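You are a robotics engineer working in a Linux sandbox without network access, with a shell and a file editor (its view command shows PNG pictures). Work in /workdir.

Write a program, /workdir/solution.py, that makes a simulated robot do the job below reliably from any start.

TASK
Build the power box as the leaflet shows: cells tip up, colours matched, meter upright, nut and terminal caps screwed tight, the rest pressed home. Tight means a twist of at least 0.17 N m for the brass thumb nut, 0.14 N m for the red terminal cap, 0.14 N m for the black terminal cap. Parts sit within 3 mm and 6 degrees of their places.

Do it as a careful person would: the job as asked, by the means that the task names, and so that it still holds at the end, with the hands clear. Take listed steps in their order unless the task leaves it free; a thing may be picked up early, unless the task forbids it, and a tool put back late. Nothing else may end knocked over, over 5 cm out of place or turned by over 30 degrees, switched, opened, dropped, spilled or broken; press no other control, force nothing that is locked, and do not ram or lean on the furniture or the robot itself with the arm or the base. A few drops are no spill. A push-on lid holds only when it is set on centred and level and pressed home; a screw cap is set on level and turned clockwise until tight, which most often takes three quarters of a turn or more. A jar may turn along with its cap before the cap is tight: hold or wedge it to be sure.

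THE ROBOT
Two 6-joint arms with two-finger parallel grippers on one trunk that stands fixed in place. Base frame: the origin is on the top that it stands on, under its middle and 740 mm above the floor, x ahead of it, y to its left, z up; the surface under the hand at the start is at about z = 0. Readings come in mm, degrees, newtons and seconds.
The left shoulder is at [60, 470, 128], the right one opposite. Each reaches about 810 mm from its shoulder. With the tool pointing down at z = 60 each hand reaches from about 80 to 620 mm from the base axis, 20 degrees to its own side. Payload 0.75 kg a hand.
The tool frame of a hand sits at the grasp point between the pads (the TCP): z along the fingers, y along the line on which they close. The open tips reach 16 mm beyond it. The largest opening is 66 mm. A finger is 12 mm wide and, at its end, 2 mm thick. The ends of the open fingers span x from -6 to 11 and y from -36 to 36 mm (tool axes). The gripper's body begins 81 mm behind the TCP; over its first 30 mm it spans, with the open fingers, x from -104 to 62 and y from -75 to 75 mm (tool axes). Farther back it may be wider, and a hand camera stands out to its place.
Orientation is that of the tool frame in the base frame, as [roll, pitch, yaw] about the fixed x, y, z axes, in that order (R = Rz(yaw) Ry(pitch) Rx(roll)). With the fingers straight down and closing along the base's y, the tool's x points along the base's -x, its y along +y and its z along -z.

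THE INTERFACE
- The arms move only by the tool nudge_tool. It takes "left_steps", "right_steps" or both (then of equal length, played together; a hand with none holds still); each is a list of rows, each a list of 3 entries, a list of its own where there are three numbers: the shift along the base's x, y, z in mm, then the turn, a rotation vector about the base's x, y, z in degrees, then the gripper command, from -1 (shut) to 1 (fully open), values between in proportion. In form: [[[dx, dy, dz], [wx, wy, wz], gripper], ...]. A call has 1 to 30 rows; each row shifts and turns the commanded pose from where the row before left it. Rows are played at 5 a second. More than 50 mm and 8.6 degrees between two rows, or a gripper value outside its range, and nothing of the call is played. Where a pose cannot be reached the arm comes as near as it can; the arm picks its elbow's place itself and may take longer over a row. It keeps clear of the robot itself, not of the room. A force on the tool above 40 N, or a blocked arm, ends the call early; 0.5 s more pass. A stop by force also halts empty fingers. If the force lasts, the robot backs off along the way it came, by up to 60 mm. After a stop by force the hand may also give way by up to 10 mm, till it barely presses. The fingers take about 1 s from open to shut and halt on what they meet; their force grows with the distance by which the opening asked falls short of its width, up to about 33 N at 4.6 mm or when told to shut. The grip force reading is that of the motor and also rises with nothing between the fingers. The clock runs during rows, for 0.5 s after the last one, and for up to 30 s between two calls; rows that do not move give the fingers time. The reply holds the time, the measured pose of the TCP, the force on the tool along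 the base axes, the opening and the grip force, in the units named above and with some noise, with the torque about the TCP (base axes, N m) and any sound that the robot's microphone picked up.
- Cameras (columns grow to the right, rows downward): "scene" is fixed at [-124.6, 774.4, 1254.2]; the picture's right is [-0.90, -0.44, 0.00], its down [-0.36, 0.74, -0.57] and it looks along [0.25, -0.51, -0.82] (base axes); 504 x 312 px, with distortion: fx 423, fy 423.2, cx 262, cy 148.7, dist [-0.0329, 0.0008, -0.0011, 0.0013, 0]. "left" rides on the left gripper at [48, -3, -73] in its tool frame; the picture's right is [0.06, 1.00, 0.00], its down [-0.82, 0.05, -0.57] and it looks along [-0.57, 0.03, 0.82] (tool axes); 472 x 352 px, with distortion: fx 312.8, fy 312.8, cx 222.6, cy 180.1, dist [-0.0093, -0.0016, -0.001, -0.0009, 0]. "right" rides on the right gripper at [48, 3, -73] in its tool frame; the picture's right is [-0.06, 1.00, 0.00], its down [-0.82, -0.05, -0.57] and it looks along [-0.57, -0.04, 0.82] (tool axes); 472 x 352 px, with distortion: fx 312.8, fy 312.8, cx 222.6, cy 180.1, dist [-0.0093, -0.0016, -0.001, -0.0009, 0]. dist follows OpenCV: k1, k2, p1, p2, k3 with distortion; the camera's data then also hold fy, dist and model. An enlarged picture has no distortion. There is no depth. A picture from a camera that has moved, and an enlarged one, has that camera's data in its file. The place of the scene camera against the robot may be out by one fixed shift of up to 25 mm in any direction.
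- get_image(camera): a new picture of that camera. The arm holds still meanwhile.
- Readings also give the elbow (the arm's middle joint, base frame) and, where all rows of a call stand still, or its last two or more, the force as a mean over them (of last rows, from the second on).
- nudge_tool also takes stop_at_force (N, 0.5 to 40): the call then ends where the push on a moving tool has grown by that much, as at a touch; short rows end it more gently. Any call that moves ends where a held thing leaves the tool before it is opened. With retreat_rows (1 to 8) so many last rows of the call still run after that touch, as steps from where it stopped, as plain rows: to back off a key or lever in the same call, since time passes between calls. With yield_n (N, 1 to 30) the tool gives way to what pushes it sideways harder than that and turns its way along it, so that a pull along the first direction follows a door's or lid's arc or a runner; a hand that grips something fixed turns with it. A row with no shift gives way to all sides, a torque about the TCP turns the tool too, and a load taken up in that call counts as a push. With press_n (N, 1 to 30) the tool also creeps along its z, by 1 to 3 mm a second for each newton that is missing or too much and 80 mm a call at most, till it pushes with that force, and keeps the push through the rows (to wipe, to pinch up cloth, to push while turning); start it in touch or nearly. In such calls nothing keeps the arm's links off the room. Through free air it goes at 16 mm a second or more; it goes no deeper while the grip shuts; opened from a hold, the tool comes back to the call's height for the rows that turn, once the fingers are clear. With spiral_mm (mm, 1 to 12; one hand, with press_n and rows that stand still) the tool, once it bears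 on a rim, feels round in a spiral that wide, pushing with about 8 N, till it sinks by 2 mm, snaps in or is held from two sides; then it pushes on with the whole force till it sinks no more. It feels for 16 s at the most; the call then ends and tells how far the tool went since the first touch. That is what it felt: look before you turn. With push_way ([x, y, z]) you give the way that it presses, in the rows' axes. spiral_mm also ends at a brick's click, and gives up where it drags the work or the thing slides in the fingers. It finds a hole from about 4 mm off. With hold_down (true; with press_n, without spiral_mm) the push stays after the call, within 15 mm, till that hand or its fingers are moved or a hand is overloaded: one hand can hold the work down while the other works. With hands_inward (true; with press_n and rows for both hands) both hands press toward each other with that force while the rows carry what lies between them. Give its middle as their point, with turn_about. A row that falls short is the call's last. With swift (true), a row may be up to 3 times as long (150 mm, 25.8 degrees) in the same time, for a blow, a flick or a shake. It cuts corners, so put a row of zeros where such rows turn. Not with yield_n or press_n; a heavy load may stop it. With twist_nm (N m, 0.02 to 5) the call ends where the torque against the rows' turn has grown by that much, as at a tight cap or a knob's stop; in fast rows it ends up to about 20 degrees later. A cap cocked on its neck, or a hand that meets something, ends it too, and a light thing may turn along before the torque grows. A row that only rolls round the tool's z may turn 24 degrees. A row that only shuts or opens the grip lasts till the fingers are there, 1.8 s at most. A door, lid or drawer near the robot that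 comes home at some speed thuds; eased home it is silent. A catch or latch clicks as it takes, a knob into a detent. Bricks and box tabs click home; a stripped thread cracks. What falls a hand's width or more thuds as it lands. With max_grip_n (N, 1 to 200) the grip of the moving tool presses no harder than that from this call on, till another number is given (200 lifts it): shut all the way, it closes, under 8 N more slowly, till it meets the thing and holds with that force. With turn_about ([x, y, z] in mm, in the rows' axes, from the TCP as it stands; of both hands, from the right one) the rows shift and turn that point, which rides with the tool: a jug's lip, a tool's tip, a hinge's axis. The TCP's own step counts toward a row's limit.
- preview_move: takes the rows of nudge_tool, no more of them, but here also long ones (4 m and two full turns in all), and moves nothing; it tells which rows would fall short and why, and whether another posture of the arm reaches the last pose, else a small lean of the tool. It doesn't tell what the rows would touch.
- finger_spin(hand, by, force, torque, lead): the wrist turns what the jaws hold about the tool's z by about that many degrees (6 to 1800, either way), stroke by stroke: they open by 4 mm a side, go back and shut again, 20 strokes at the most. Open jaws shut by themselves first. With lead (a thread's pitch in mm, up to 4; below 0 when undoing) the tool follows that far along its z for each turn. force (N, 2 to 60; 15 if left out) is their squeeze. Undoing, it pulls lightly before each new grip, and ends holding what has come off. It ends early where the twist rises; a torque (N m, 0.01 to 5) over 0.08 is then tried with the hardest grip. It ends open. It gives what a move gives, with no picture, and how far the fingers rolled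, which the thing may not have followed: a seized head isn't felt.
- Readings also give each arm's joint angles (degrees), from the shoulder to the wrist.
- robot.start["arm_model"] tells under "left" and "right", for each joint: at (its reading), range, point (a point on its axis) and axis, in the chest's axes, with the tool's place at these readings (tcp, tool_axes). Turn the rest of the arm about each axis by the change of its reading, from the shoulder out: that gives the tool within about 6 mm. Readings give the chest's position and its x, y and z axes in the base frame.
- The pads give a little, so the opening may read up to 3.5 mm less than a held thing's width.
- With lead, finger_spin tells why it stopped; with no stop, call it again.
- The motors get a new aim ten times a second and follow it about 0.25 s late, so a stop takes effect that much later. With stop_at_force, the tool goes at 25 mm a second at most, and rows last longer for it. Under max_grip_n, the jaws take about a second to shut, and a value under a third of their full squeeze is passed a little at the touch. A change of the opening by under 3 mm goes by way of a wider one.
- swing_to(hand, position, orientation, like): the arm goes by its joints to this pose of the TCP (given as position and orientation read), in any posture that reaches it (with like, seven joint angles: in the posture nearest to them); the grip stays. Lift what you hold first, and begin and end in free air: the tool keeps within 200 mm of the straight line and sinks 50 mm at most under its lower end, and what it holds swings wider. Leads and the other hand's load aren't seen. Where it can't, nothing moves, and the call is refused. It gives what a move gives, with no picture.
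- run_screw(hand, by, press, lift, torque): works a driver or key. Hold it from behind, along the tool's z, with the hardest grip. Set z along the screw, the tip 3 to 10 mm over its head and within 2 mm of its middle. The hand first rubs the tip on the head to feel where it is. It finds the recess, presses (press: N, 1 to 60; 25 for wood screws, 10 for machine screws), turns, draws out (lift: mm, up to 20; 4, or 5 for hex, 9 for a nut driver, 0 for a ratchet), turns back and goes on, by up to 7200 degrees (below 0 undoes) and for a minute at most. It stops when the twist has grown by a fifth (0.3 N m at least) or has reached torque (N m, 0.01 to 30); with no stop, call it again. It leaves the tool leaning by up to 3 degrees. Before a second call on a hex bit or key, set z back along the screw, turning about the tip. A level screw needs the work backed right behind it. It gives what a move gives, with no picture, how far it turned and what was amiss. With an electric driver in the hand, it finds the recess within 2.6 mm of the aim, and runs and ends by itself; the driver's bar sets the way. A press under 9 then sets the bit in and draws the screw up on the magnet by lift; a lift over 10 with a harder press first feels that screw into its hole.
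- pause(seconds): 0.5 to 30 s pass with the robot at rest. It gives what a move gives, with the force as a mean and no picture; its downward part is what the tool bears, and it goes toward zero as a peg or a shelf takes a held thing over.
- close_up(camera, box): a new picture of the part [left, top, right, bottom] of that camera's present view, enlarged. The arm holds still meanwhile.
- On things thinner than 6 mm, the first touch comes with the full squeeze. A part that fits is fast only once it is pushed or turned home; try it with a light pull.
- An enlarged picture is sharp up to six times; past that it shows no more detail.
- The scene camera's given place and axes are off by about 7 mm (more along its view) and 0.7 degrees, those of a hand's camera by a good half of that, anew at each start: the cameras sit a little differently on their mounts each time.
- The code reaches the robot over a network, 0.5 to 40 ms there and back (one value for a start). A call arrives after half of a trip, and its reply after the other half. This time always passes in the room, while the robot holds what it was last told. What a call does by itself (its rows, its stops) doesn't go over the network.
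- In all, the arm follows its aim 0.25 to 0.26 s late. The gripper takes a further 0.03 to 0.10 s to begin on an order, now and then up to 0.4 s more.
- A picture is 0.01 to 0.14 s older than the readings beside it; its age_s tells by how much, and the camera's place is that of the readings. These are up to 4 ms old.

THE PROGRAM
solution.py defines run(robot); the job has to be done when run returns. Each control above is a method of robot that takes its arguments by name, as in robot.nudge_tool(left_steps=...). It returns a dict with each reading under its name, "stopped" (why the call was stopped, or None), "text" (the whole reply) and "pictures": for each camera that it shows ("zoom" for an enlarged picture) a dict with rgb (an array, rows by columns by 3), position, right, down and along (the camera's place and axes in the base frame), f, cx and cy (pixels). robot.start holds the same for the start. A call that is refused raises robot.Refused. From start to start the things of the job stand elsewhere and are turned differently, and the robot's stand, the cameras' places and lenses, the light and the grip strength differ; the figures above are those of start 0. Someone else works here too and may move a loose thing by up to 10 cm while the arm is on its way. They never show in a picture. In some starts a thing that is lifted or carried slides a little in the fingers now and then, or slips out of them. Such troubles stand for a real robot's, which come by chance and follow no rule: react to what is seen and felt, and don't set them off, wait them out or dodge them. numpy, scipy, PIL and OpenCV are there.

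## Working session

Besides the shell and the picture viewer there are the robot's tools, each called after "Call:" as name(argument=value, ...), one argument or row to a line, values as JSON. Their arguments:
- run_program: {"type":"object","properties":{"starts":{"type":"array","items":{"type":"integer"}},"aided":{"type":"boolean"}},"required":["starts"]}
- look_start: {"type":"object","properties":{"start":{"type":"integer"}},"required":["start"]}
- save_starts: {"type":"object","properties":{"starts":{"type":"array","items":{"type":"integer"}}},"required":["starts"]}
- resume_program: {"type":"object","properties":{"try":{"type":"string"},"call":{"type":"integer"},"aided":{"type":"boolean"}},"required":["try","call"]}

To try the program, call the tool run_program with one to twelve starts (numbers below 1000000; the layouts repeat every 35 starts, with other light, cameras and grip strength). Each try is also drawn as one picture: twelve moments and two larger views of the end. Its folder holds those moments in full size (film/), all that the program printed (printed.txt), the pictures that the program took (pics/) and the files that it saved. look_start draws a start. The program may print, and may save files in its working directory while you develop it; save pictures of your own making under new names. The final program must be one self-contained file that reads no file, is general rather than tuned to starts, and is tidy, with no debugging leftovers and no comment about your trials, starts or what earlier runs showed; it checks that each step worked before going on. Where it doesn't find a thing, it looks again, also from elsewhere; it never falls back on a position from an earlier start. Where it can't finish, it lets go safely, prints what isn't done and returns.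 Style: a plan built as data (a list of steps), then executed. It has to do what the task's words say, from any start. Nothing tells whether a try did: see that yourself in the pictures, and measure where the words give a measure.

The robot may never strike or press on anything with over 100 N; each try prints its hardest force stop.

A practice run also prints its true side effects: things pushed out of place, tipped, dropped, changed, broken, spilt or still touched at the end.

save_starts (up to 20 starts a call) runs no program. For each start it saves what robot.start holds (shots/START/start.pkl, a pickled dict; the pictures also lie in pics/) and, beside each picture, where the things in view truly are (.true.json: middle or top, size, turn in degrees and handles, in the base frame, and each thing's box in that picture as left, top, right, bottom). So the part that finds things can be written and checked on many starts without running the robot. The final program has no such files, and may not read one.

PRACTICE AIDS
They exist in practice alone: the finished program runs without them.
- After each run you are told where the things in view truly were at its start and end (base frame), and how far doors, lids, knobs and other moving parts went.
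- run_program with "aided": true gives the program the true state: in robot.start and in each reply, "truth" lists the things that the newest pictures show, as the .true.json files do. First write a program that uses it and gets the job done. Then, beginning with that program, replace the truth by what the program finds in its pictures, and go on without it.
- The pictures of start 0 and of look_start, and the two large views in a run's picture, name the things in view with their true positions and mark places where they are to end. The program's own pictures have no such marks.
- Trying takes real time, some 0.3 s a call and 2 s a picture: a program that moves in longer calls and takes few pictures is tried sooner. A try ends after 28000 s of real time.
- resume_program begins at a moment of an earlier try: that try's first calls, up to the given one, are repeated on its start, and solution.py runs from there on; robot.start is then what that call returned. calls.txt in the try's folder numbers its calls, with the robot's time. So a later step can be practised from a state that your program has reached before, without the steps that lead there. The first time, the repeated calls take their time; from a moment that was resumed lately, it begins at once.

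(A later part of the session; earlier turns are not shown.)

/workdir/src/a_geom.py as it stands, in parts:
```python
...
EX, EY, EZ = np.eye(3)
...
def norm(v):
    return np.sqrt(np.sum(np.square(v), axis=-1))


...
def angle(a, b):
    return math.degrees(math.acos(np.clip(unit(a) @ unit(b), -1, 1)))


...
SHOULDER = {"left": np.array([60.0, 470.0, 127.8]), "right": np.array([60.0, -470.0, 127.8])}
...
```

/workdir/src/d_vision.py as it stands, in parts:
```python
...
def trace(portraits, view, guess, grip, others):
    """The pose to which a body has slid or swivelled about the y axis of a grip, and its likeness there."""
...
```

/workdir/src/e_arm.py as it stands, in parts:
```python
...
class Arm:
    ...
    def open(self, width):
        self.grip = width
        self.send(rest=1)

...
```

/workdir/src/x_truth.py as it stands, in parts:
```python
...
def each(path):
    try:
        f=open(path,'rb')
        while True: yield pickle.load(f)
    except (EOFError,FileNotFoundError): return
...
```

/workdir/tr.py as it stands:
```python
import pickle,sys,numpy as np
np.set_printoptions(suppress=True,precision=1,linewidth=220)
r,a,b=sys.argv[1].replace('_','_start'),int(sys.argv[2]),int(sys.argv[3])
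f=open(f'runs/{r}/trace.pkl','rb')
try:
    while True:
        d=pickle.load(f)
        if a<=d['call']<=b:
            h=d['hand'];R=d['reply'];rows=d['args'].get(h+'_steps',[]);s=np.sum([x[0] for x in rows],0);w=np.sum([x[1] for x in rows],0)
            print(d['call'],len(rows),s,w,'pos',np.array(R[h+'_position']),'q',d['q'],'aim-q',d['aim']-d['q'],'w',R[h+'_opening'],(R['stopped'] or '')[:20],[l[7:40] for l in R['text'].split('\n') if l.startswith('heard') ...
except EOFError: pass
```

Call:
run_program(
  starts=[140,141,145,146,147,152,153,154,155,158,168,173],
  aided=true,
)

```text
start 140: the program ran to its end; ended at 1303 s after 1136 calls; force stops 0; side effects: none; picture: runs/030_start140/film.png
truly, at the start (base frame, mm): power box base middle [360.0, -29.0, 53.0], turned -89.0 degrees; battery cell middle [239.0, 62.0, 33.0], turned 71.0 degrees; battery cell middle [370.0, 309.0, 38.0], turned 142.0 degrees; battery cell middle [195.0, 253.0, 33.0], turned 93.0 degrees; battery cell middle [101.0, 184.0, 33.0], turned 83.0 degrees; battery cell middle [216.0, 156.0, 33.0], turned 106.0 degrees; battery cell middle [111.0, -69.0, 33.0], turned -42.0 degrees; contact plate middle [234.0, -86.0, 14.0], turned -98.0 degrees; brass thumb nut middle [458.0, 11.0, 8.0], turned -93.0 degrees; red fuse middle [465.0, 307.0, 17.0], turned -48.0 degrees; blue fuse middle [216.0, -1.0, 17.0], turned -49.0 degrees; yellow fuse middle [220.0, 105.0, 17.0], turned 138.0 degrees; relay middle [97.0, 130.0, 18.0], turned -140.0 degrees; relay middle [295.0, 398.0, 18.0], turned 44.0 degrees; finned charger middle [210.0, 402.0, 8.0], turned 95.0 degrees; power box hood middle [391.0, -274.0, 68.0], turned -90.0 degrees
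truly, at the end (base frame, mm): power box base middle [359.0, -30.0, 53.0], turned -88.0 degrees; battery cell middle [331.0, -5.0, 52.0], turned 94.0 degrees; battery cell middle [329.0, 47.0, 52.0], turned 55.0 degrees; battery cell middle [383.0, 49.0, 52.0], turned 139.0 degrees; contact plate middle [357.0, 22.0, 89.0], turned -88.0 degrees; brass thumb nut middle [357.0, 21.0, 100.0], turned -174.0 degrees; yellow fuse middle [333.0, -78.0, 38.0], turned -88.0 degrees; relay middle [385.0, -40.0, 40.0], turned -178.0 degrees; relay middle [386.0, -73.0, 40.0], turned 2.0 degrees; finned charger middle [362.0, -109.0, 49.0], turned -88.0 degrees; power box hood middle [359.0, -30.0, 80.0], turned -88.0 degrees; volt meter middle [389.0, -103.0, 115.0], turned -88.0 degrees; charging outlet middle [333.0, -104.0, 115.0], turned -88.0 degrees; switch knob middle [360.0, -65.0, 125.0], turned 178.0 degrees; red terminal cap middle [327.0, 39.0, 129.0], turned -108.0 degrees; black terminal cap middle [387.0, 41.0, 129.0], turned 17.0 degrees

start 141: the program ran to its end; ended at 1085 s after 971 calls; force stops 0; side effects: none; picture: runs/030_start141/film.png
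truly, at the start (base frame, mm): power box base middle [352.0, 8.0, 53.0], turned -94.0 degrees; battery cell middle [137.0, 320.0, 33.0], turned 171.0 degrees; battery cell middle [247.0, 49.0, 33.0], turned -28.0 degrees; battery cell middle [451.0, -1.0, 33.0], turned -97.0 degrees; battery cell middle [153.0, 104.0, 33.0], turned -67.0 degrees; contact plate middle [212.0, -157.0, 14.0], turned -85.0 degrees; brass thumb nut middle [241.0, -70.0, 8.0], turned 137.0 degrees; red fuse middle [342.0, 391.0, 5.0], turned -109.0 degrees; blue fuse middle [199.0, 195.0, 17.0], turned -51.0 degrees; yellow fuse middle [155.0, 374.0, 17.0], turned -169.0 degrees; relay middle [456.0, -116.0, 18.0], turned -165.0 degrees; relay middle [198.0, 93.0, 18.0], turned -33.0 degrees; finned charger middle [159.0, -28.0, 8.0], turned -32.0 degrees; power box hood middle [511.0, -340.0, 68.0], turned -96.0 degrees; volt meter middle [100.0, -266.0, 13.0], turned 14.0 degrees; charging outlet middle [42.0, -144.0, 13.0], turned -17.0 degrees
truly, at the end (base frame, mm): power box base middle [348.0, 12.0, 53.0], turned -93.0 degrees; battery cell middle [378.0, 88.0, 52.0], turned -148.0 degrees; red fuse middle [320.0, 7.0, 38.0], turned -93.0 degrees; blue fuse middle [320.0, -14.0, 39.0], turned -93.0 degrees; relay middle [372.0, -34.0, 40.0], turned -92.0 degrees; finned charger middle [345.0, -68.0, 49.0], turned -93.0 degrees; power box hood middle [348.0, 12.0, 80.0], turned -93.0 degrees; volt meter middle [372.0, -64.0, 115.0], turned -93.0 degrees; charging outlet middle [316.0, -61.0, 115.0], turned -93.0 degrees; switch knob middle [346.0, -24.0, 126.0], turned 129.0 degrees; red terminal cap middle [322.0, 83.0, 129.0], turned -62.0 degrees; black terminal cap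 middle [381.0, 80.0, 129.0], turned -133.0 degrees; charcoal cartridge middle [355.0, 475.0, 22.0], turned -90.0 degrees; funnel lid middle [450.0, 425.0, 14.0], turned -90.0 degrees; gravel cartridge middle [260.0, 475.0, 22.0], turned -90.0 degrees; thumb nut middle [455.0, 505.0, 8.0], turned -90.0 degrees

start 145: the program ran to its end; ended at 1356 s after 1172 calls; force stops 0; side effects: none; picture: runs/030_start145/film.png
truly, at the start (base frame, mm): power box base middle [273.0, -79.0, 53.0], turned -85.0 degrees; battery cell middle [119.0, 307.0, 33.0], turned 34.0 degrees; battery cell middle [238.0, 318.0, 9.0], turned 179.0 degrees; battery cell middle [51.0, 203.0, 33.0], turned 30.0 degrees; battery cell middle [382.0, 234.0, 38.0], turned 72.0 degrees; battery cell middle [167.0, 200.0, 33.0], turned -73.0 degrees; battery cell middle [129.0, 251.0, 33.0], turned -65.0 degrees; contact plate middle [246.0, -285.0, 14.0], turned -93.0 degrees; red fuse middle [397.0, 56.0, 17.0], turned 64.0 degrees; blue fuse middle [369.0, -18.0, 17.0], turned -1.0 degrees; yellow fuse middle [145.0, -83.0, 17.0], turned -63.0 degrees; relay middle [124.0, 16.0, 18.0], turned 122.0 degrees; relay middle [416.0, 8.0, 18.0], turned -174.0 degrees; finned charger middle [325.0, 334.0, 8.0], turned 115.0 degrees; power box hood middle [371.0, -326.0, 68.0], turned -82.0 degrees; volt meter middle [91.0, -122.0, 13.0], turned 11.0 degrees
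truly, at the end (base frame, mm): power box base middle [272.0, -80.0, 53.0], turned -85.0 degrees; battery cell middle [239.0, -5.0, 52.0], turned -13.0 degrees; battery cell middle [243.0, -57.0, 52.0], turned 126.0 degrees; battery cell middle [297.0, -53.0, 52.0], turned 35.0 degrees; battery cell middle [242.0, -31.0, 52.0], turned -24.0 degrees; red fuse middle [245.0, -88.0, 38.0], turned 95.0 degrees; blue fuse middle [248.0, -109.0, 38.0], turned 95.0 degrees; yellow fuse middle [249.0, -130.0, 39.0], turned -85.0 degrees; relay middle [302.0, -122.0, 41.0], turned -85.0 degrees; finned charger middle [278.0, -160.0, 49.0], turned 95.0 degrees; power box hood middle [272.0, -80.0, 80.0], turned -85.0 degrees; volt meter middle [307.0, -151.0, 115.0], turned -85.0 degrees; charging outlet middle [251.0, -156.0, 115.0], turned -85.0 degrees; switch knob middle [276.0, -115.0, 125.0], turned 138.0 degrees; red terminal cap middle [236.0, -13.0, 129.0], turned 116.0 degrees; black terminal cap middle [296.0, -7.0, 129.0], turned 8.0 degrees

start 146: the program ran to its end; ended at 1095 s after 977 calls; force stops 0; side effects: none; picture: runs/030_start146/film.png
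truly, at the start (base frame, mm): power box base middle [345.0, -10.0, 53.0], turned -90.0 degrees; battery cell middle [153.0, 158.0, 33.0], turned 34.0 degrees; battery cell middle [453.0, 45.0, 33.0], turned -55.0 degrees; battery cell middle [368.0, 202.0, 38.0], turned -155.0 degrees; battery cell middle [232.0, 404.0, 33.0], turned 115.0 degrees; battery cell middle [305.0, 311.0, 38.0], turned 85.0 degrees; battery cell middle [215.0, 122.0, 33.0], turned 81.0 degrees; contact plate middle [322.0, -174.0, 14.0], turned -92.0 degrees; brass thumb nut middle [187.0, -107.0, 8.0], turned -114.0 degrees; red fuse middle [148.0, 242.0, 17.0], turned 125.0 degrees; blue fuse middle [366.0, 388.0, 15.0], turned 5.0 degrees; yellow fuse middle [61.0, 254.0, 17.0], turned 32.0 degrees; relay middle [493.0, 332.0, 18.0], turned -119.0 degrees; relay middle [304.0, 385.0, 18.0], turned 97.0 degrees; finned charger middle [162.0, 9.0, 8.0], turned 4.0 degrees; power box hood middle [478.0, -348.0, 68.0], turned -32.0 degrees
truly, at the end (base frame, mm): power box base middle [341.0, -4.0, 53.0], turned -90.0 degrees; battery cell middle [368.0, 73.0, 52.0], turned -49.0 degrees; battery cell middle [368.0, 22.0, 52.0], turned 140.0 degrees; battery cell middle [314.0, 21.0, 52.0], turned 59.0 degrees; blue fuse middle [314.0, -31.0, 38.0], turned -89.0 degrees; relay middle [367.0, -48.0, 41.0], turned -90.0 degrees; relay middle [367.0, -15.0, 40.0], turned 0.0 degrees; power box hood middle [341.0, -4.0, 80.0], turned -90.0 degrees; volt meter middle [369.0, -78.0, 115.0], turned -89.0 degrees; charging outlet middle [313.0, -78.0, 115.0], turned 90.0 degrees; switch knob middle [341.0, -40.0, 125.0], turned -24.0 degrees; red terminal cap middle [311.0, 66.0, 129.0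], turned 15.0 degrees; black terminal cap middle [371.0, 66.0, 129.0], turned 97.0 degrees; charcoal cartridge middle [355.0, 475.0, 22.0], turned -90.0 degrees; funnel lid middle [450.0, 425.0, 14.0], turned -90.0 degrees; gravel cartridge middle [260.0, 475.0, 22.0], turned -90.0 degrees

start 147: the program ran to its end; ended at 1296 s after 1156 calls; force stops 0; side effects: none; picture: runs/030_start147/film.png
truly, at the start (base frame, mm): power box base middle [410.0, -190.0, 53.0], turned -107.0 degrees; battery cell middle [293.0, -2.0, 38.0], turned 100.0 degrees; battery cell middle [526.0, 74.0, 33.0], turned -54.0 degrees; battery cell middle [287.0, -140.0, 33.0], turned 5.0 degrees; battery cell middle [188.0, 61.0, 33.0], turned -120.0 degrees; battery cell middle [200.0, -123.0, 33.0], turned -86.0 degrees; contact plate middle [254.0, -415.0, 14.0], turned -84.0 degrees; brass thumb nut middle [361.0, -643.0, 8.0], turned 173.0 degrees; red fuse middle [102.0, -122.0, 17.0], turned -143.0 degrees; blue fuse middle [173.0, 8.0, 17.0], turned -13.0 degrees; yellow fuse middle [254.0, -187.0, 17.0], turned -23.0 degrees; relay middle [268.0, -259.0, 18.0], turned 156.0 degrees; finned charger middle [185.0, -253.0, 8.0], turned -37.0 degrees; power box hood middle [540.0, -563.0, 68.0], turned 101.0 degrees; volt meter middle [379.0, -540.0, 13.0], turned -109.0 degrees; charging outlet middle [392.0, -416.0, 13.0], turned 130.0 degrees
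truly, at the end (base frame, mm): power box base middle [409.0, -191.0, 53.0], turned -107.0 degrees; battery cell middle [390.0, -159.0, 52.0], turned 132.0 degrees; battery cell middle [398.0, -134.0, 52.0], turned -97.0 degrees; battery cell middle [405.0, -109.0, 52.0], turned 2.0 degrees; battery cell middle [457.0, -125.0, 52.0], turned -122.0 degrees; contact plate middle [424.0, -142.0, 89.0], turned -106.0 degrees; red fuse middle [381.0, -189.0, 38.0], turned 73.0 degrees; blue fuse middle [375.0, -209.0, 38.0], turned -107.0 degrees; yellow fuse middle [368.0, -229.0, 38.0], turned 73.0 degrees; relay middle [421.0, -241.0, 41.0], turned 163.0 degrees; finned charger middle [385.0, -267.0, 49.0], turned 74.0 degrees; power box hood middle [409.0, -191.0, 80.0], turned -107.0 degrees; volt meter middle [414.0, -270.0, 115.0], turned -107.0 degrees; charging outlet middle [361.0, -253.0, 115.0], turned 73.0 degrees; switch knob middle [398.0, -225.0, 125.0], turned 132.0 degrees; red terminal cap middle [401.0, -115.0, 129.0], turned -56.0 degrees

start 152: the program ran to its end; ended at 1350 s after 1114 calls; force stops 0; side effects: none; picture: runs/030_start152/film.png
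truly, at the start (base frame, mm): power box base middle [345.0, -10.0, 53.0], turned -90.0 degrees; battery cell middle [454.0, 298.0, 33.0], turned -146.0 degrees; battery cell middle [508.0, 271.0, 33.0], turned 54.0 degrees; battery cell middle [179.0, 165.0, 33.0], turned -61.0 degrees; battery cell middle [473.0, 189.0, 9.0], turned -94.0 degrees; battery cell middle [209.0, 214.0, 9.0], turned -83.0 degrees; battery cell middle [146.0, 205.0, 33.0], turned -156.0 degrees; contact plate middle [329.0, -216.0, 14.0], turned -98.0 degrees; brass thumb nut middle [165.0, -147.0, 8.0], turned 32.0 degrees; red fuse middle [314.0, 397.0, 17.0], turned -134.0 degrees; blue fuse middle [350.0, 329.0, 22.0], turned 5.0 degrees; yellow fuse middle [390.0, 412.0, 17.0], turned -8.0 degrees; relay middle [219.0, 53.0, 18.0], turned 62.0 degrees; relay middle [102.0, 6.0, 18.0], turned 127.0 degrees; finned charger middle [460.0, 87.0, 8.0], turned -56.0 degrees; power box hood middle [487.0, -313.0, 68.0], turned -81.0 degrees
truly, at the end (base frame, mm): power box base middle [342.0, -7.0, 53.0], turned -89.0 degrees; battery cell middle [314.0, 70.0, 52.0], turned 133.0 degrees; contact plate middle [341.0, 44.0, 89.0], turned -89.0 degrees; finned charger middle [343.0, -87.0, 49.0], turned 91.0 degrees; power box hood middle [342.0, -7.0, 80.0], turned -89.0 degrees; volt meter middle [371.0, -80.0, 115.0], turned -89.0 degrees; charging outlet middle [315.0, -81.0, 115.0], turned 91.0 degrees; switch knob middle [343.0, -43.0, 125.0], turned 1.0 degrees; red terminal cap middle [311.0, 63.0, 129.0], turned -71.0 degrees; black terminal cap middle [371.0, 64.0, 129.0], turned 137.0 degrees; charcoal cartridge middle [355.0, 475.0, 22.0], turned -90.0 degrees; funnel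 lid middle [450.0, 425.0, 14.0], turned -90.0 degrees; gravel cartridge middle [260.0, 475.0, 22.0], turned -90.0 degrees; thumb nut middle [455.0, 505.0, 8.0], turned -90.0 degrees; sand cartridge middle [355.0, 565.0, 22.0], turned -90.0 degrees; thumb nut middle [455.0, 570.0, 8.0], turned -90.0 degrees

start 153: the program ran to its end; ended at 1903 s after 1529 calls; force stops 2, the hardest at 42 N; side effects: pb hood is still touched; picture: runs/030_start153/film.png
truly, at the start (base frame, mm): power box base middle [404.0, -24.0, 53.0], turned -104.0 degrees; battery cell middle [352.0, 306.0, 38.0], turned -57.0 degrees; battery cell middle [45.0, 193.0, 33.0], turned -126.0 degrees; battery cell middle [245.0, 136.0, 33.0], turned 143.0 degrees; battery cell middle [107.0, 93.0, 33.0], turned 111.0 degrees; battery cell middle [299.0, 399.0, 33.0], turned -110.0 degrees; battery cell middle [250.0, 15.0, 33.0], turned 100.0 degrees; contact plate middle [258.0, -163.0, 14.0], turned -94.0 degrees; brass thumb nut middle [249.0, -283.0, 8.0], turned -98.0 degrees; red fuse middle [344.0, 197.0, 10.0], turned 21.0 degrees; blue fuse middle [489.0, 334.0, 17.0], turned 125.0 degrees; yellow fuse middle [325.0, 289.0, 24.0], turned -110.0 degrees; relay middle [146.0, 20.0, 18.0], turned -123.0 degrees; relay middle [126.0, -67.0, 18.0], turned 74.0 degrees; finned charger middle [227.0, 391.0, 8.0], turned -8.0 degrees; power box hood middle [410.0, -272.0, 68.0], turned -86.0 degrees
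truly, at the end (base frame, mm): power box base middle [422.0, -37.0, 53.0], turned -111.0 degrees; battery cell middle [405.0, -4.0, 52.0], turned -99.0 degrees; battery cell middle [473.0, 26.0, 52.0], turned 146.0 degrees; battery cell middle [414.0, 20.0, 52.0], turned 140.0 degrees; battery cell middle [456.0, -23.0, 52.0], turned 148.0 degrees; contact plate middle [439.0, 11.0, 89.0], turned 70.0 degrees; red fuse middle [394.0, -33.0, 38.0], turned -112.0 degrees; blue fuse middle [387.0, -52.0, 38.0], turned -111.0 degrees; yellow fuse middle [379.0, -72.0, 38.0], turned 70.0 degrees; relay middle [430.0, -87.0, 41.0], turned 159.0 degrees; relay middle [442.0, -56.0, 41.0], turned 69.0 degrees; finned charger middle [393.0, -112.0, 49.0], turned -110.0 degrees; power box hood middle [422.0, -38.0, 80.0], turned -111.0 degrees; volt meter middle [422.0, -117.0, 115.0], turned -111.0 degrees; charging outlet middle [370.0, -97.0, 115.0], turned -110.0 degrees; switch knob middle [410.0, -71.0, 125.0], turned -112.0 degrees
gave up black cap the left arm was stopped: stopped in row 3 (left hand): the force on the tool passed its limit at 40 N (the readings are from after the stop); the commanded pose is now the measured one

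start 154: the program ran to its end; ended at 1377 s after 1126 calls; force stops 0; side effects: none; picture: runs/030_start154/film.png
truly, at the start (base frame, mm): power box base middle [347.0, -127.0, 53.0], turned -178.0 degrees; battery cell middle [288.0, -1.0, 33.0], turned -111.0 degrees; battery cell middle [506.0, 237.0, 33.0], turned 38.0 degrees; battery cell middle [419.0, 45.0, 33.0], turned -165.0 degrees; battery cell middle [145.0, 188.0, 33.0], turned 53.0 degrees; battery cell middle [126.0, 258.0, 33.0], turned -82.0 degrees; contact plate middle [216.0, -249.0, 14.0], turned -89.0 degrees; brass thumb nut middle [93.0, -123.0, 8.0], turned 116.0 degrees; red fuse middle [211.0, 102.0, 22.0], turned 171.0 degrees; yellow fuse middle [80.0, 17.0, 17.0], turned -107.0 degrees; relay middle [163.0, 30.0, 18.0], turned 8.0 degrees; relay middle [314.0, 346.0, 18.0], turned -156.0 degrees; finned charger middle [70.0, 189.0, 8.0], turned -39.0 degrees; power box hood middle [385.0, -310.0, 68.0], turned -90.0 degrees; volt meter middle [257.0, -448.0, 13.0], turned 180.0 degrees; charging outlet middle [249.0, -374.0, 13.0], turned -75.0 degrees
truly, at the end (base frame, mm): power box base middle [346.0, -128.0, 53.0], turned -178.0 degrees; battery cell middle [423.0, -98.0, 52.0], turned 141.0 degrees; battery cell middle [424.0, -153.0, 52.0], turned 159.0 degrees; battery cell middle [371.0, -100.0, 52.0], turned 129.0 degrees; battery cell middle [397.0, -99.0, 52.0], turned 169.0 degrees; red fuse middle [340.0, -100.0, 38.0], turned 2.0 degrees; blue fuse middle [319.0, -101.0, 38.0], turned 2.0 degrees; yellow fuse middle [298.0, -102.0, 38.0], turned 2.0 degrees; finned charger middle [266.0, -129.0, 50.0], turned 2.0 degrees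; power box hood middle [346.0, -128.0, 80.0], turned -178.0 degrees; volt meter middle [273.0, -158.0, 115.0], turned -178.0 degrees; charging outlet middle [272.0, -102.0, 115.0], turned 2.0 degrees; switch knob middle [310.0, -129.0, 125.0], turned 21.0 degrees; red terminal cap middle [415.0, -95.0, 129.0], turned 81.0 degrees; black terminal cap middle [417.0, -155.0, 129.0], turned 133.0 degrees; charcoal cartridge middle [305.0, 425.0, 22.0], turned -90.0 degrees

start 155: the program ran to its end; ended at 1130 s after 961 calls; force stops 0; side effects: none; picture: runs/030_start155/film.png
truly, at the start (base frame, mm): power box base middle [334.0, 25.0, 53.0], turned 87.0 degrees; battery cell middle [232.0, 82.0, 33.0], turned 37.0 degrees; battery cell middle [154.0, 138.0, 33.0], turned 147.0 degrees; battery cell middle [371.0, 460.0, 33.0], turned -164.0 degrees; battery cell middle [178.0, 279.0, 33.0], turned 72.0 degrees; battery cell middle [131.0, 331.0, 33.0], turned 171.0 degrees; contact plate middle [194.0, -67.0, 14.0], turned -109.0 degrees; brass thumb nut middle [267.0, -151.0, 8.0], turned -131.0 degrees; red fuse middle [221.0, 386.0, 17.0], turned 129.0 degrees; blue fuse middle [566.0, 345.0, 17.0], turned 36.0 degrees; yellow fuse middle [455.0, 137.0, 17.0], turned 106.0 degrees; relay middle [190.0, 29.0, 18.0], turned -75.0 degrees; relay middle [450.0, -71.0, 18.0], turned -41.0 degrees; finned charger middle [269.0, 196.0, 13.0], turned 88.0 degrees; power box hood middle [403.0, -208.0, 68.0], turned -94.0 degrees; volt meter middle [402.0, -406.0, 13.0], turned -130.0 degrees
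truly, at the end (base frame, mm): power box base middle [333.0, 24.0, 53.0], turned 87.0 degrees; blue fuse middle [361.0, 50.0, 38.0], turned -93.0 degrees; yellow fuse middle [363.0, 71.0, 38.0], turned 87.0 degrees; power box hood middle [333.0, 24.0, 80.0], turned 87.0 degrees; volt meter middle [310.0, 100.0, 115.0], turned 86.0 degrees; charging outlet middle [366.0, 97.0, 115.0], turned -93.0 degrees; switch knob middle [335.0, 60.0, 125.0], turned -118.0 degrees; red terminal cap middle [359.0, -47.0, 129.0], turned -73.0 degrees; black terminal cap middle [299.0, -44.0, 129.0], turned 65.0 degrees; charcoal cartridge middle [355.0, 525.0, 22.0], turned -90.0 degrees; funnel lid middle [450.0, 475.0, 14.0], turned -90.0 degrees; gravel cartridge middle [260.0, 525.0, 22.0], turned -90.0 degrees; parts holder middle [356.0, 287.0, 10.0], turned -92.0 degrees; thumb nut middle [455.0, 555.0, 8.0], turned -90.0 degrees; sand cartridge middle [355.0, 615.0, 22.0], turned -90.0 degrees; steel cup middle [260.0, 615.0, 26.0], turned -90.0 degrees

start 158: the program ran to its end; ended at 1417 s after 1142 calls; force stops 1, the hardest at 44 N; side effects: none; picture: runs/030_start158/film.png
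truly, at the start (base frame, mm): power box base middle [340.0, -18.0, 53.0], turned -91.0 degrees; battery cell middle [114.0, -14.0, 33.0], turned 152.0 degrees; battery cell middle [257.0, 385.0, 9.0], turned -2.0 degrees; battery cell middle [464.0, 220.0, 33.0], turned 98.0 degrees; battery cell middle [339.0, 245.0, 38.0], turned -104.0 degrees; battery cell middle [133.0, 37.0, 33.0], turned -92.0 degrees; battery cell middle [330.0, 136.0, 33.0], turned 19.0 degrees; contact plate middle [263.0, -204.0, 14.0], turned -93.0 degrees; brass thumb nut middle [178.0, -174.0, 8.0], turned 124.0 degrees; red fuse middle [105.0, 80.0, 17.0], turned 1.0 degrees; blue fuse middle [497.0, 250.0, 17.0], turned -171.0 degrees; yellow fuse middle [292.0, 412.0, 17.0], turned 54.0 degrees; relay middle [565.0, 282.0, 18.0], turned 103.0 degrees; relay middle [202.0, 213.0, 18.0], turned -69.0 degrees; finned charger middle [333.0, 355.0, 8.0], turned -90.0 degrees; power box hood middle [469.0, -337.0, 68.0], turned 97.0 degrees
truly, at the end (base frame, mm): power box base middle [340.0, -19.0, 53.0], turned -91.0 degrees; battery cell middle [314.0, 7.0, 52.0], turned -34.0 degrees; battery cell middle [368.0, 6.0, 52.0], turned -7.0 degrees; battery cell middle [314.0, 59.0, 52.0], turned -178.0 degrees; battery cell middle [368.0, 58.0, 52.0], turned -75.0 degrees; battery cell middle [314.0, 32.0, 52.0], turned 50.0 degrees; contact plate middle [341.0, 32.0, 89.0], turned -90.0 degrees; blue fuse middle [313.0, -45.0, 38.0], turned 89.0 degrees; yellow fuse middle [312.0, -66.0, 38.0], turned -91.0 degrees; relay middle [366.0, -30.0, 40.0], turned -91.0 degrees; finned charger middle [339.0, -99.0, 49.0], turned 89.0 degrees; power box hood middle [340.0, -19.0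, 80.0], turned -91.0 degrees; volt meter middle [367.0, -93.0, 115.0], turned -91.0 degrees; charging outlet middle [311.0, -92.0, 115.0], turned 89.0 degrees; switch knob middle [340.0, -55.0, 125.0], turned -117.0 degrees; red terminal cap middle [311.0, 52.0, 129.0], turned 112.0 degrees

start 168: the program ran to its end; ended at 1285 s after 1057 calls; force stops 0; side effects: none; picture: runs/030_start168/film.png
truly, at the start (base frame, mm): power box base middle [295.0, 40.0, 53.0], turned -90.0 degrees; battery cell middle [388.0, 56.0, 33.0], turned 52.0 degrees; battery cell middle [47.0, 92.0, 33.0], turned -167.0 degrees; battery cell middle [310.0, 459.0, 33.0], turned -59.0 degrees; battery cell middle [374.0, 181.0, 33.0], turned 23.0 degrees; battery cell middle [119.0, 2.0, 33.0], turned -127.0 degrees; battery cell middle [171.0, 14.0, 33.0], turned -160.0 degrees; contact plate middle [253.0, -129.0, 14.0], turned -93.0 degrees; blue fuse middle [389.0, 134.0, 17.0], turned 167.0 degrees; yellow fuse middle [210.0, 56.0, 17.0], turned -6.0 degrees; relay middle [403.0, 2.0, 18.0], turned 17.0 degrees; finned charger middle [178.0, 256.0, 11.0], turned 1.0 degrees; power box hood middle [416.0, -299.0, 68.0], turned 106.0 degrees; volt meter middle [129.0, -228.0, 13.0], turned 40.0 degrees; charging outlet middle [230.0, -342.0, 13.0], turned -31.0 degrees; red terminal cap middle [142.0, 130.0, 10.0], turned -24.0 degrees
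truly, at the end (base frame, mm): power box base middle [295.0, 40.0, 53.0], turned -90.0 degrees; battery cell middle [322.0, 66.0, 52.0], turned -10.0 degrees; battery cell middle [268.0, 91.0, 52.0], turned 130.0 degrees; battery cell middle [268.0, 65.0, 52.0], turned -1.0 degrees; blue fuse middle [268.0, 13.0, 38.0], turned -90.0 degrees; relay middle [321.0, -3.0, 40.0], turned 0.0 degrees; finned charger middle [295.0, -40.0, 49.0], turned -90.0 degrees; power box hood middle [295.0, 40.0, 80.0], turned -90.0 degrees; volt meter middle [323.0, -33.0, 115.0], turned -90.0 degrees; charging outlet middle [267.0, -34.0, 115.0], turned -89.0 degrees; switch knob middle [295.0, 4.0, 125.0], turned 69.0 degrees; red terminal cap middle [264.0, 110.0, 129.0], turned 15.0 degrees; black terminal cap middle [324.0, 111.0, 129.0], turned 17.0 degrees; funnel lid middle [400.0, 475.0, 14.0], turned -90.0 degrees; charcoal cartridge middle [305.0, 525.0, 22.0], turned -90.0 degrees; thumb nut middle [405.0, 555.0, 8.0], turned -90.0 degrees

start 173: the program ran to its end; ended at 1324 s after 1137 calls; force stops 0; side effects: none; picture: runs/030_start173/film.png
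truly, at the start (base frame, mm): power box base middle [325.0, 9.0, 53.0], turned -92.0 degrees; battery cell middle [322.0, 369.0, 33.0], turned 4.0 degrees; battery cell middle [176.0, 134.0, 33.0], turned 155.0 degrees; battery cell middle [164.0, -84.0, 33.0], turned -159.0 degrees; battery cell middle [136.0, 267.0, 33.0], turned -46.0 degrees; battery cell middle [523.0, 288.0, 33.0], turned 160.0 degrees; battery cell middle [231.0, 72.0, 33.0], turned -18.0 degrees; contact plate middle [290.0, -242.0, 14.0], turned -89.0 degrees; brass thumb nut middle [315.0, -355.0, 8.0], turned -173.0 degrees; red fuse middle [472.0, 244.0, 17.0], turned -11.0 degrees; blue fuse middle [183.0, 253.0, 17.0], turned 157.0 degrees; yellow fuse middle [476.0, 354.0, 17.0], turned -158.0 degrees; relay middle [111.0, -79.0, 18.0], turned -25.0 degrees; relay middle [362.0, -141.0, 18.0], turned -134.0 degrees; finned charger middle [448.0, 86.0, 8.0], turned -34.0 degrees; power box hood middle [521.0, -323.0, 68.0], turned -68.0 degrees
truly, at the end (base frame, mm): power box base middle [321.0, 12.0, 53.0], turned -91.0 degrees; battery cell middle [295.0, 90.0, 52.0], turned -83.0 degrees; battery cell middle [295.0, 37.0, 52.0], turned -136.0 degrees; battery cell middle [295.0, 64.0, 52.0], turned 158.0 degrees; battery cell middle [349.0, 89.0, 52.0], turned 1.0 degrees; contact plate middle [322.0, 63.0, 89.0], turned -90.0 degrees; red fuse middle [295.0, 7.0, 38.0], turned 89.0 degrees; blue fuse middle [294.0, -14.0, 38.0], turned 89.0 degrees; yellow fuse middle [293.0, -35.0, 38.0], turned 89.0 degrees; relay middle [347.0, -32.0, 40.0], turned -91.0 degrees; finned charger middle [320.0, -68.0, 50.0], turned -90.0 degrees; power box hood middle [321.0, 12.0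, 80.0], turned -91.0 degrees; volt meter middle [348.0, -62.0, 115.0], turned -91.0 degrees; charging outlet middle [292.0, -61.0, 115.0], turned -92.0 degrees; switch knob middle [321.0, -24.0, 125.0], turned 105.0 degrees; red terminal cap middle [293.0, 83.0, 129.0], turned -74.0 degrees
```

```bash
cd /workdir && cat > ends <<'EOF'
#!/bin/bash
for d in runs/$1*; do echo -n "${d#*start}:"; grep -h ' END ' $d/log.txt | ./py -c "
import sys
l=sys.stdin.read()
print(l.count('snap')-l.count('pop'),end=' ')"; done; echo
EOF
chmod +x ends; ./ends 030; ./st 030 | sed -E 's/\| [a-z]+@[0-9]+ P?tw*p*\b//g'
```

```text
140:10 141:10 145:10 146:11 147:10 152:10 153:0 154:10 155:10 158:11 168:10 173:10 
030_start140: ?| cel@281 [289:cell slipped out of the fi]?t| cha@700 PPt| kno@806 ttttt(pop)wwwwwp(pop)wwwwwpp end@1136
030_start141: ?(pop)wwwwwp(pop)w(pop)wwwwpp end@971
030_start145: ?| cel@231 tttttttttt[378:cell did not go in ]Pt| pla@521 P[544:plate slipped out of the f]?t(pop)wwwwwp| blac@1074 (pop)twwwwwpp end@1172
030_start146: ?(pop)wwwwp end@977
030_start147: ?| cel@230 [246:cell slipped out of the fi]?t| redc@899 tt(pop)wwwwwp| blac@1000 ttttt(pop)wwwwwpp end@1156
030_start152: ?| cel@312 [327:cell slipped out of the fi]?t| cha@699 PPtp| kno@825 tt| redc@911 tt(pop)wwwwwp(pop)www(pop)wwpp end@1114
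030_start153: ?| cel@295 ttttttttt[423:cell has turned in the fin]Pt| nut@581 ttwwwwwwww[737:fingers missed the nut ][741:base has been moved ]Cw| redf@778 P[802:red fuse is not where it w]?Pt| yelf@902 P[926:yellow fuse is not where i]?Pt(pop)p(pop)(pop)wwwwwp(pop)(F)[1373:left arm was stopped: stop][1387:left arm was stopped: out ][1408:fingers missed the black c](pop)[1429:fingers missed the black c][1450:fingers missed the black c]w[1482:fingers missed the black c][1495:left arm was stopped: out ][1516:fingers missed the black c](pop)(F)[1529:left arm was stopped: stop]GAVEUP end@1529
030_start154: ?| rel@667 [670:relay is not where it was ]?Pt(pop)wwwwp| blac@1000 ttttt(pop)wwwwwpp end@1126
030_start155: ?(pop)p(pop)wwwwwp(pop)wwpp end@961
030_start158: ?| cel@355 P[376:cell is not where it was s]?Pt| cha@718 (F)[736:left arm was stopped: stop]Pt| hoo@801 [811:hood slipped out of the fi]?tp(pop)wwwwwp(pop)wwwwwpp end@1142
030_start168: ?[464:red fuse has turned in the](pop)PP[503:fingers missed the red fus]t| rel@625 [627:relay is not where it was ]?t(pop)wwwp(pop)w(pop)wwwwpp end@1057
030_start173: ?| cha@739 PPt(pop)wwwwwp| blac@1017 tt(pop)wwwwwpp end@1137
```

```bash
cd /workdir && Q=1 W=210 X='route|twist' ./rng 030_153 1335 1412 | cut -c1-200 | head -48; ./py tr.py 030_153 1360 1375 | cut -c1-190
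```

```text
1337 > r{4} [413.36 -38.7 163.71] F [-13. -20.2 -1.2] M [0.2, -0.02, 0.08] w 0.0 16.9 heard: snap
1337 sink 12.86 left 3.16 bearing 5.22
1337 PRESSED hood [ 0.11 -0.61 1.16] ['snap']
1339 ===== 19 black cap
1339 travel right [32.98 27.65 93.35 8.66 92.92 6.07] level 190 0 slack 8.18
1341 locate black cap view 453 0.63 1.0 known 0.63 best black cap 0.69 [-0.08 0.97 -0. 0.03 1.02 8.48] [295.6 -276.9 0.3 | 0.9 1.6 15.5]
1345 between view 454 0.79 1.0 [-0.84 -0.53 -1.74 -1.09 1.22 3.21]
1346 gripped 24.0 of 24
1346 travel right [ 44.78 34.68 55.07 17.92 56.68 147.97] level 230 0 slack 12.0
1349 sight view 455 0.56 133 [ 0.42 0.15 -0.77 -0.15 -0.2 -0.75] [418.4 -39.8 10.9 | 0.1 -0.0 -111.4]
1349 travel right [ 45.03 34.58 56.1 17.24 55.48 148.78] level 0 0 slack 6.3
1351 sight view 456 0.55 116 [ 0.06 -0.16 0.28 -0.03 -0.07 -0.1 ] [418.5 -40.0 11.1 | 0.1 -0.0 -111.5]
1352 gauge view 457 0.74 [-1. 0. -0.12 0.13 -0.33 -1.62]
1355 gauge view 458 0.83 [ 0. -0. 0. -0.06 -0.17 -0.5 ]
1356 sight view 459 0.65 155 [ 0.09 -0.15 0.36 -0.12 -0.14 -0.11] [418.7 -40.2 11.4 | 0.3 -0.1 -111.7]
1356 over [-0.1 -0.1 18.6 | 0.0 -0.2 0.5] [0. 0.] 9.0
1357 sink 11.55 left -0.61 bearing -0.11
1357 SUNK black cap 0 5.74 [-0.4 -0.2 6.3 | -0.4 -1.1 0.6] drift [-0.38 -0.23]
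1358 pushed 4.0 [-0.4 -0.4 2.4 | -0.6 -1.5 0.5] 1.19
1359 pushed 4.0 [-0.4 -0.3 2.5 | -0.6 -1.5 0.4] 2.96
1361 gauge view 460 0.66 [-0.42 0.04 -0.21 0.12 0.5 -0.25]
1362 sight view 461 0.72 114 [ 0.51 0.08 -0.25 0.05 0.76 0.51] [418.3 -40.5 11.8 | -0.4 -0.3 -111.2]
1362 entered [0.3 -0.6 3.1 | 0.1 -0.8 0.2] []
1364 travel right [ -0. -12. 95. 15. 90. -90.] level 190 0 slack 12.0
1365 travel left [ -47.87 44.71 30.96 1.37 98.39 -160.01] level 0 0 slack 4.48
1367 sight view 462 0.81 129 [ 0.2 -0.39 0.59 0.23 -0.26 -0.13] [418.9 -40.4 12.0 | -0.2 -0.0 -111.3]
1367 travel left [ -48.01 57.48 11.43 1.75 111.15 -159.88] level 0 0 slack 4.49
1369 sight view 463 0.8 190 [-0.12 0.08 0.13 -0.09 0.04 0.01] [418.7 -40.5 12.2 | -0.3 -0.1 -111.3]
1371 > l{3} [441.29 46.88 154.02] F [-6.4 8. 29.2] M [0.29, 0.79, -0.2] w 33.6 2.6 heard: pop
1372 sight view 464 0.75 220 [-0.23 0.16 -0.49 0.01 -0.21 -0.11] [418.8 -40.2 11.5 | -0.1 -0.0 -111.4]
1373 > l{1} [442.82 47.01 154.91] F [ 9.3 -8.9 5.8] M [0.2, 0.17, 0.06] w 36.5 0.0 STOP stopped in row 1 (left hand): the force on the tool passed its limit at 42 N (the readings are from after the st
1373 TROUBLE the left arm was stopped: stopped in row 1 (left hand): the force on the tool passed its limit at 42 N (the readings are from after the stop); the commanded pose is now the measured one 
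1375 travel left [ 0. -12. 95. -15. 90. 90.] level 0 0 slack 5.7
1376 travel right [ 44.37 28.6 66.2 17.2 51.15 149.37] level 190 0 slack 12.0
1378 sight view 465 0.55 217 [-0.27 0.11 -0.98 -0.14 0.16 0. ] [418.2 -40.4 10.8 | -0.2 -0.2 -111.4]
1379 sight view 466 0.56 216 [ 0.01 -0.05 -0.03 0.03 0.01 -0.02] [418.1 -40.3 10.8 | -0.2 -0.2 -111.4]
1380 INSPECT black cap view 467 0.49 137 [0.3 0.0 4.7 | 0.4 0.3 -0.0]
1380 travel right [ -0. -12. 95. 15. 90. -90.] level 190 0 slack 12.0
1381 travel left [ -47.92 44.68 31.23 1.37 98.15 -160.01] level 0 0 slack 4.49
1383 sight view 468 0.79 128 [ 0.6 -0.69 1.64 0.15 -0.02 0.07] [418.8 -40.8 12.3 | -0.2 -0.1 -111.3]
1383 travel left [ -47.97 57.46 11.43 1.5 111.27 -160.08] level 0 0 slack 4.94
1385 sight view 469 0.79 192 [-0.06 0.22 -0.24 -0.02 0.04 -0.03] [418.7 -40.6 12.1 | -0.3 -0.1 -111.4]
1387 TROUBLE the left arm was stopped: out of reach 
1388 travel left [ 0. -12. 95. -15. 90. 90.] level 0 0 slack 5.7
1389 travel right [ 44.24 28.69 65.95 17.4 51.47 149.28] level 190 0 slack 12.0
1391 sight view 470 0.56 224 [-0.37 0.18 -0.16 -0.11 -0.06 -0.21] [418.2 -40.4 12.0 | -0.2 -0.2 -111.6]
1392 sight view 471 0.57 223 [0.06 0.03 0.08 0.01 0.02 0. ] [418.2 -40.4 12.1 | -0.2 -0.2 -111.6]
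1393 INSPECT black cap view 472 0.48 136 [0.2 -0.1 4.9 | -0.2 0.9 0.1]
1360 1 [ 3.   3.3 23.3] [ 2.3 -2.  -0.4] pos [471.9  11.9 145.2] q [ 45.5  36.   59.7  16.5  51.3 150.2] aim-q [ 0.  -0.1  0.2  0.  -0.2  0. ] w 24.0  
1363 1 [0 0 0] [0 0 0] pos [472.1  12.1 145.9] q [ 45.4  35.8  59.9  16.8  51.  150.1] aim-q [ 0.1  0.   0.  -0.3  0.   0.2] w 29.0  
1364 5 [-11.7 -26.3  43.3] [ 0.4 -0.3  0.1] pos [462.4 -10.3 182.6] q [ 44.4  29.6  63.7  17.1  53.5 149.5] aim-q [-0.1 -1.1  0.4 -0.1  0.4  0.1] w 29.0  
1365 27 [ -87.  -405.8   78.6] [-66.1 -71.3 177.5] pos [ 378.6 -418.9  278.7] q [  0.  -11.8  94.8  14.8  89.9 -89.8] aim-q [-0.2 -0.7  0.5  0.2  0.3 -0.3] w 29.0  
1366 27 [  67.5 -366.7 -104.5] [ -5.8  35.1 199.6] pos [439.6  53.3 174.3] q [ -48.3   44.9   30.7    1.9   98.9 -160.8] aim-q [ 0.3  0.8 -0.1 -0.4 -0.4  0.6] w 32.2  
1368 3 [  1.4   1.5 -27.6] [ 4.3  4.1 -0.2] pos [440.8  52.4 153.6] q [ -48.2   54.6   16.     1.7  108.5 -160.5] aim-q [ 0.3  3.9 -4.9 -0.   2.8  0.8] w 31.9  
1370 1 [ 1.3 -1.4 -6.4] [-0.1  0.4 -0.1] pos [441.   52.6 153.3] q [ -48.1   55.1   15.     1.4  109.  -160.2] aim-q [ 0.3  3.8 -3.9 -0.2  1.9  0.4] w 32.4  
1371 3 [  5.2  -6.6 -21.4] [ 0.1 -0.1 -0. ] pos [444.7  49.1 152.9] q [ -47.9   57.    11.3    1.1  109.6 -159. ] aim-q [ 0.   3.5 -0.2  0.3 -0.4 -1. ] w 33.6  ['pop']
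1373 1 [  0.3   0.8 -11.6] [ 1.2  0.5 -0.6] pos [446.1  49.5 153.7] q [ -47.9   54.2   16.6    1.4  106.5 -158.8] aim-q [0.  1.4 0.4 0.  0.  0. ] w 36.5 stopped in row 1 (le 
1374 1 [0 0 0] [0 0 0] pos [450.1  51.8 153.8] q [ -47.5   53.4   18.3    1.4  105.2 -158.9] aim-q [-0.4  2.3 -1.3 -0.   1.3  0.1] w 45.4  
1375 2 [ 1.9  4.4 18.4] [-1.  -1.   0.6] pos [446.4  54.3 160.4] q [ -47.6   52.6   18.5    1.4  106.2 -158.9] aim-q [ 0.1  4.2 -7.4  0.   3.6 -0. ] w 45.6  
```

```bash
cd /workdir && grep -n "JOINT_LOW" src/*.py | head -3; sed -n '/def joints_for/,/def gazes/p' src/e_arm.py | head -32;  sed -n '/def send/,/def open/p' src/e_arm.py; cat > /tmp/r.py <<'EOF'
exec(open('/workdir/dev.py').read())
R=[]
for d in sorted(glob.glob('runs/02[789]_*')+glob.glob('runs/030_*')):
    last=None
    for t in each(d+'/trace.pkl'):
        if 'twist_nm' in t['args']:
            h=t['hand'];p=np.array(t['reply'][h+'_position']);k=(round(p[0]/25),round(p[1]/25),round(p[2]/15))
            if last is None or norm(p-last)>20:
                o=Rotation.from_euler('xyz',t['reply'][h+'_orientation'],degrees=True).as_matrix()
                R.append((t['q'][2],d[-3:],h,norm((p-SHOULDER[h])[:2]).round(),p[2],(t['aim']-t['q'])[1:3].round(1),round(angle(o[:,2],-EZ),1)))
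            last=p
for r in sorted(R,key=lambda r:r[0])[:16]: print(*r)
EOF
./py /tmp/r.py
```

```text
src/a_geom.py:100:JOINT_LOW = np.array([-135, -45, 32, -150, 14, -168.0])
src/e_arm.py:75:        return np.minimum(np.minimum(q - JOINT_LOW, JOINT_HIGH - q).min(-1), (self.wall - backing - 46) / 4)
src/l_skills.py:366:        return np.append(q[np.argmax(np.minimum(q[:, 2], JOINT_LOW[2])), :5], roll)
    def joints_for(self, T):
        return ik(self.hand, T @ inv(nudge(self.errors[6:12]))) - self.errors[:6]

    def outward(self, point):
        """The axis about which the tool leans away from the shoulder."""
        return np.cross(unit((point - SHOULDER[self.hand]) * [1, 1, 0]), EZ)

    def leeway(self, q):
        """Degrees that are left to the nearest end of a joint's range, or till the upper arm backs into a wall."""
        backing = self.side * UPPER_ARM * np.sin(np.radians(q[..., :2])).prod(-1)
        return np.minimum(np.minimum(q - JOINT_LOW, JOINT_HIGH - q).min(-1), (self.wall - backing - 46) / 4)

    @property
    def tool(self):
        return self.tool_at(self.q)

    @property
    def load(self):
        """Shape and pose in the tool frame of what the hand holds."""
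        return self.held and (self.held.shape, self.hold)

    @property
    def command(self):
        return float(np.clip(self.grip / WIDEST * 2 - 1, -1, 1))

    def sag(self, q):
        """How far the arm's weight turns each joint from what it is told."""
        elbow, wrist, tool = links(self.hand, q)
        elbow, wrist, hand = (np.array([elbow, wrist, wrist + 80 * tool[:3, 2]]) - SHOULDER[self.hand]) @ rz(q[0])[:, 0]
        return np.array([0, (4 * hand + 3 * elbow + wrist) / 2550, (hand - elbow) / 800, 0, (hand - wrist) / 800, 0])

    def lag(self, q):
    def send(self, aims=(), rest=0, **limits):
        """Plays joint aims as rows and tells whether they all ran."""
        rows, command = [], self.command
        for aim in aims:
            step, turn = gap(self.order(self.aim), self.order(aim))
            count = int(max(norm(step) / 49.5, norm(turn) / 8.5)) + 1
            rows += [[(step / count).tolist(), (turn / count).tolist(), command]] * count
            self.aim, self.axis = np.array(aim), rot(turn) @ self.axis
        rows += [[[0, 0, 0], [0, 0, 0], command]] * rest
        for first in range(0, len(rows), 30):
            self.call("nudge_tool", **{self.hand + "_steps": rows[first:first + 30]}, **limits)
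            if self.stopped:
                return False
        return True

    def anchor(self, before):
        """After a move in free air, the joints' friction tells where their aims must lie."""
        went, lag, lead = self.q - before, self.lag(self.q), self.aim - self.q
        likely = np.where(np.abs(went) > 0.2, lag * np.sign(went), np.clip(lead, -lag - STICK, lag + STICK))
        self.aim = self.q + likely + 0.65 * np.clip(lead - likely, -1.2, 1.2)
        self.axis = unit(6 * self.axis + self.order(self.aim)[:3, 2])

    def timetable(self, stations, pace=1.0):
        """One joint aim for each row on the way through the stations, easing off and in."""
        dense = np.vstack([self.q] + [np.linspace(a, b, int(np.abs(b - a).max() / 3) + 2)[1:]
                                      for a, b in zip([self.q, *stations], stations)])
        tools = [fk(self.hand, q) for q in dense]
        rows = np.cumsum([0] + [max(norm(step) / ROW_SHIFT, norm(turn) / ROW_TURN, 1e-6) / pace
                                for step, turn in map(gap, tools, tools[1:])])
        count = int(rows[-1] + 2.05) if rows[-1] > 0.4 else 1
        speeds = np.minimum.reduce([np.ones(count), 0.6 + np.arange(count), 0.35 + 0.65 * np.arange(count)[::-1]])
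        marks = np.cumsum(speeds) / speeds.sum() * rows[-1]
        return np.column_stack([np.interp(marks, rows, column) for column in dense.T])

    def follow(self, stations, pace=1.0, rest=0):
        """Goes through joint positions in free air."""
        aims = self.timetable(stations, pace)
        before = aims[-3].copy() if len(aims) > 2 else self.q
        aims += [self.lag(q) for q in aims] * np.clip(np.diff(aims, axis=0, prepend=[self.q]) / 0.15, -1, 1)
        if not self.send(aims, rest):
            raise Failed(f"the {self.hand} arm was stopped: {self.stopped}")
        self.anchor(before)

    def line(self, T, start=None):
        """Joint positions along the straight way to a tool pose."""
        start = self.tool if start is None else start
        count = int(norm(T[:3, 3] - start[:3, 3]) / 15) + 1
        return [self.joints_for(blend(start, T, (i + 1) / count)) for i in range(count)]

    def miss(self, q, T, point):
        """Shift and turn from the tool at q to the pose T, for a point of the tool; and their slopes by joint."""
        here = self.tool_at(q)
        slopes = [change_between(here, self.tool_at(q + 0.01 * way), point) * 100 for way in np.eye(6)]
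        return change_between(here, T, point), np.column_stack(slopes)

    def settle(self, T, across=0.8, up=1.5, turn=1.2, point=(0, 0, 0), sinking=False, tries=8):
        """Servos onto a pose, each time with the joints that promise most. Sinking leaves height to the shoulder."""
        allowed = np.array([across, across, up, turn, turn, turn])
        joints = (0, 2, 3, 4, 5) if sinking else range(6)
        for _ in range(tries):
            miss, slopes = self.miss(self.q, T, point)
            if sinking:
                along = slopes[:, 1] / slopes[2, 1]
                miss, slopes = miss - along * miss[2], slopes - np.outer(along * [1, 1, 0, 1, 1, 1], slopes[2])
            LOG("   settle", miss)  #DBG
            miss, slopes = miss / allowed, slopes / allowed[:, None]
            if norm(miss[:2]) < 1 and np.abs(miss).max() < 1:
                return True
            choices = []
            for some in (list(c) for count in range(1, 7) for c in itertools.combinations(joints, count)):
                step = np.zeros(6)
                step[some] = np.linalg.lstsq(slopes[:, some], miss, rcond=None)[0]
                step = np.sign(step) * np.clip(np.abs(step), STICK, 6)
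                choices.append((norm(miss - slopes @ step) ** 2 + np.sum((slopes * SCATTER)[:, some] ** 2), step))
            step, before = min(choices, key=lambda choice: choice[0])[1], self.q
            ahead = np.maximum(np.abs(step) + self.lag(before), (self.aim - before) * np.sign(step) + 0.1)
            if not self.send([before + np.sign(step) * ahead]):
                raise Failed(f"the {self.hand} arm was stopped: {self.stopped}")
            self.anchor(before)
        return False

    def strain(self, q, force, point):
        """How far the aims must lie beyond q for a point of the tool to exert a force."""
        slopes = self.miss(q, np.eye(4), point)[1][:3]
        strain = np.degrees(np.degrees(force @ slopes) / 1000 / STIFFNESS)
        return strain + np.clip(strain, -self.lag(q), self.lag(q))

    def push(self, force, point, T=None, rows=2):
        """Presses down with a point of the tool, where it is or on the way to a pose."""
        q = self.q if T is None else self.joints_for(T)
        return self.send(np.linspace(self.aim, q + self.strain(q, -EZ * force, point), rows + 1)[1:])

    def roll(self, degrees, pace=23.0, **limits):
        """Turns the last joint alone, clockwise as the hand looks, and tells whether it got all the way."""
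        count = int(abs(degrees) / pace) + 1
        self.aim = self.aim + np.eye(6)[5] * degrees
        row = [[0, 0, 0], (self.axis * degrees / count).tolist(), self.command]
        self.call("nudge_tool", **{self.hand + "_steps": [row] * count}, **limits)
        return not self.stopped

    def sink(self, distance):
        """Lowers the tool by the shoulder alone, so that no other joint breaks loose; tells whether it met nothing."""
        level, rate = self.tool[2, 3] - distance, self.miss(self.q, self.tool, np.zeros(3))[1][2, 1]
        for extra in (0, 1, 3):
            way = np.eye(6)[1] * ((self.lag(self.q)[1] - extra / rate) * np.sign(distance) - distance / rate)
            self.send(np.linspace(self.q, self.q + way, int(abs(distance) / 5) + 3)[1:])
            left = self.tool[2, 3] - level
            LOG("   sink", distance, "left", left, "bearing", self.bearing())  #DBG
            if left * np.sign(distance) < 1.2 or self.bearing() > 3.5:
                return left < 1.2
            distance = left
        return False

    def release(self, slack):
        self.held = None
        self.open(min(self.opening + 1 + slack, WIDEST))

    def open(self, width):
11.27 153 left 590.0 140.4 [-0.6  2.3] 6.6
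28.741124919293416 153 left 596.0 109.0 [1.5 0.4] 7.1
30.384333886338467 t13 left 571.0 117.6 [0.3 0.4] 1.8
31.085482772188435 t96 left 562.0 143.8 [0.5 0.1] 3.2
31.866131312548223 153 left 571.0 118.1 [0.5 0.2] 2.0
31.93567481684343 t96 right 559.0 122.1 [0.4 0.3] 1.5
32.168152922874356 t96 right 556.0 142.9 [0.3 0.1] 0.6
32.375835387860704 153 left 562.0 141.0 [0.3 0.3] 1.8
33.87172759553404 t23 left 563.0 151.1 [ 1.1 -1.1] 4.9
36.072813928502605 t13 left 578.0 136.7 [1.4 0.4] 6.7
40.84369004767184 t23 right 557.0 117.5 [0.5 0.1] 3.3
42.62856924118424 127 left 545.0 140.0 [0.2 0.5] 1.9
42.65147637713325 t23 right 545.0 135.4 [0.4 0.1] 3.3
43.25077347388907 140 left 541.0 139.8 [0.4 0.3] 4.0
47.71355848074889 140 left 542.0 117.9 [ 0.5 -0. ] 3.9
48.097979693304865 t92 left 540.0 119.6 [0.3 0.3] 2.9
```

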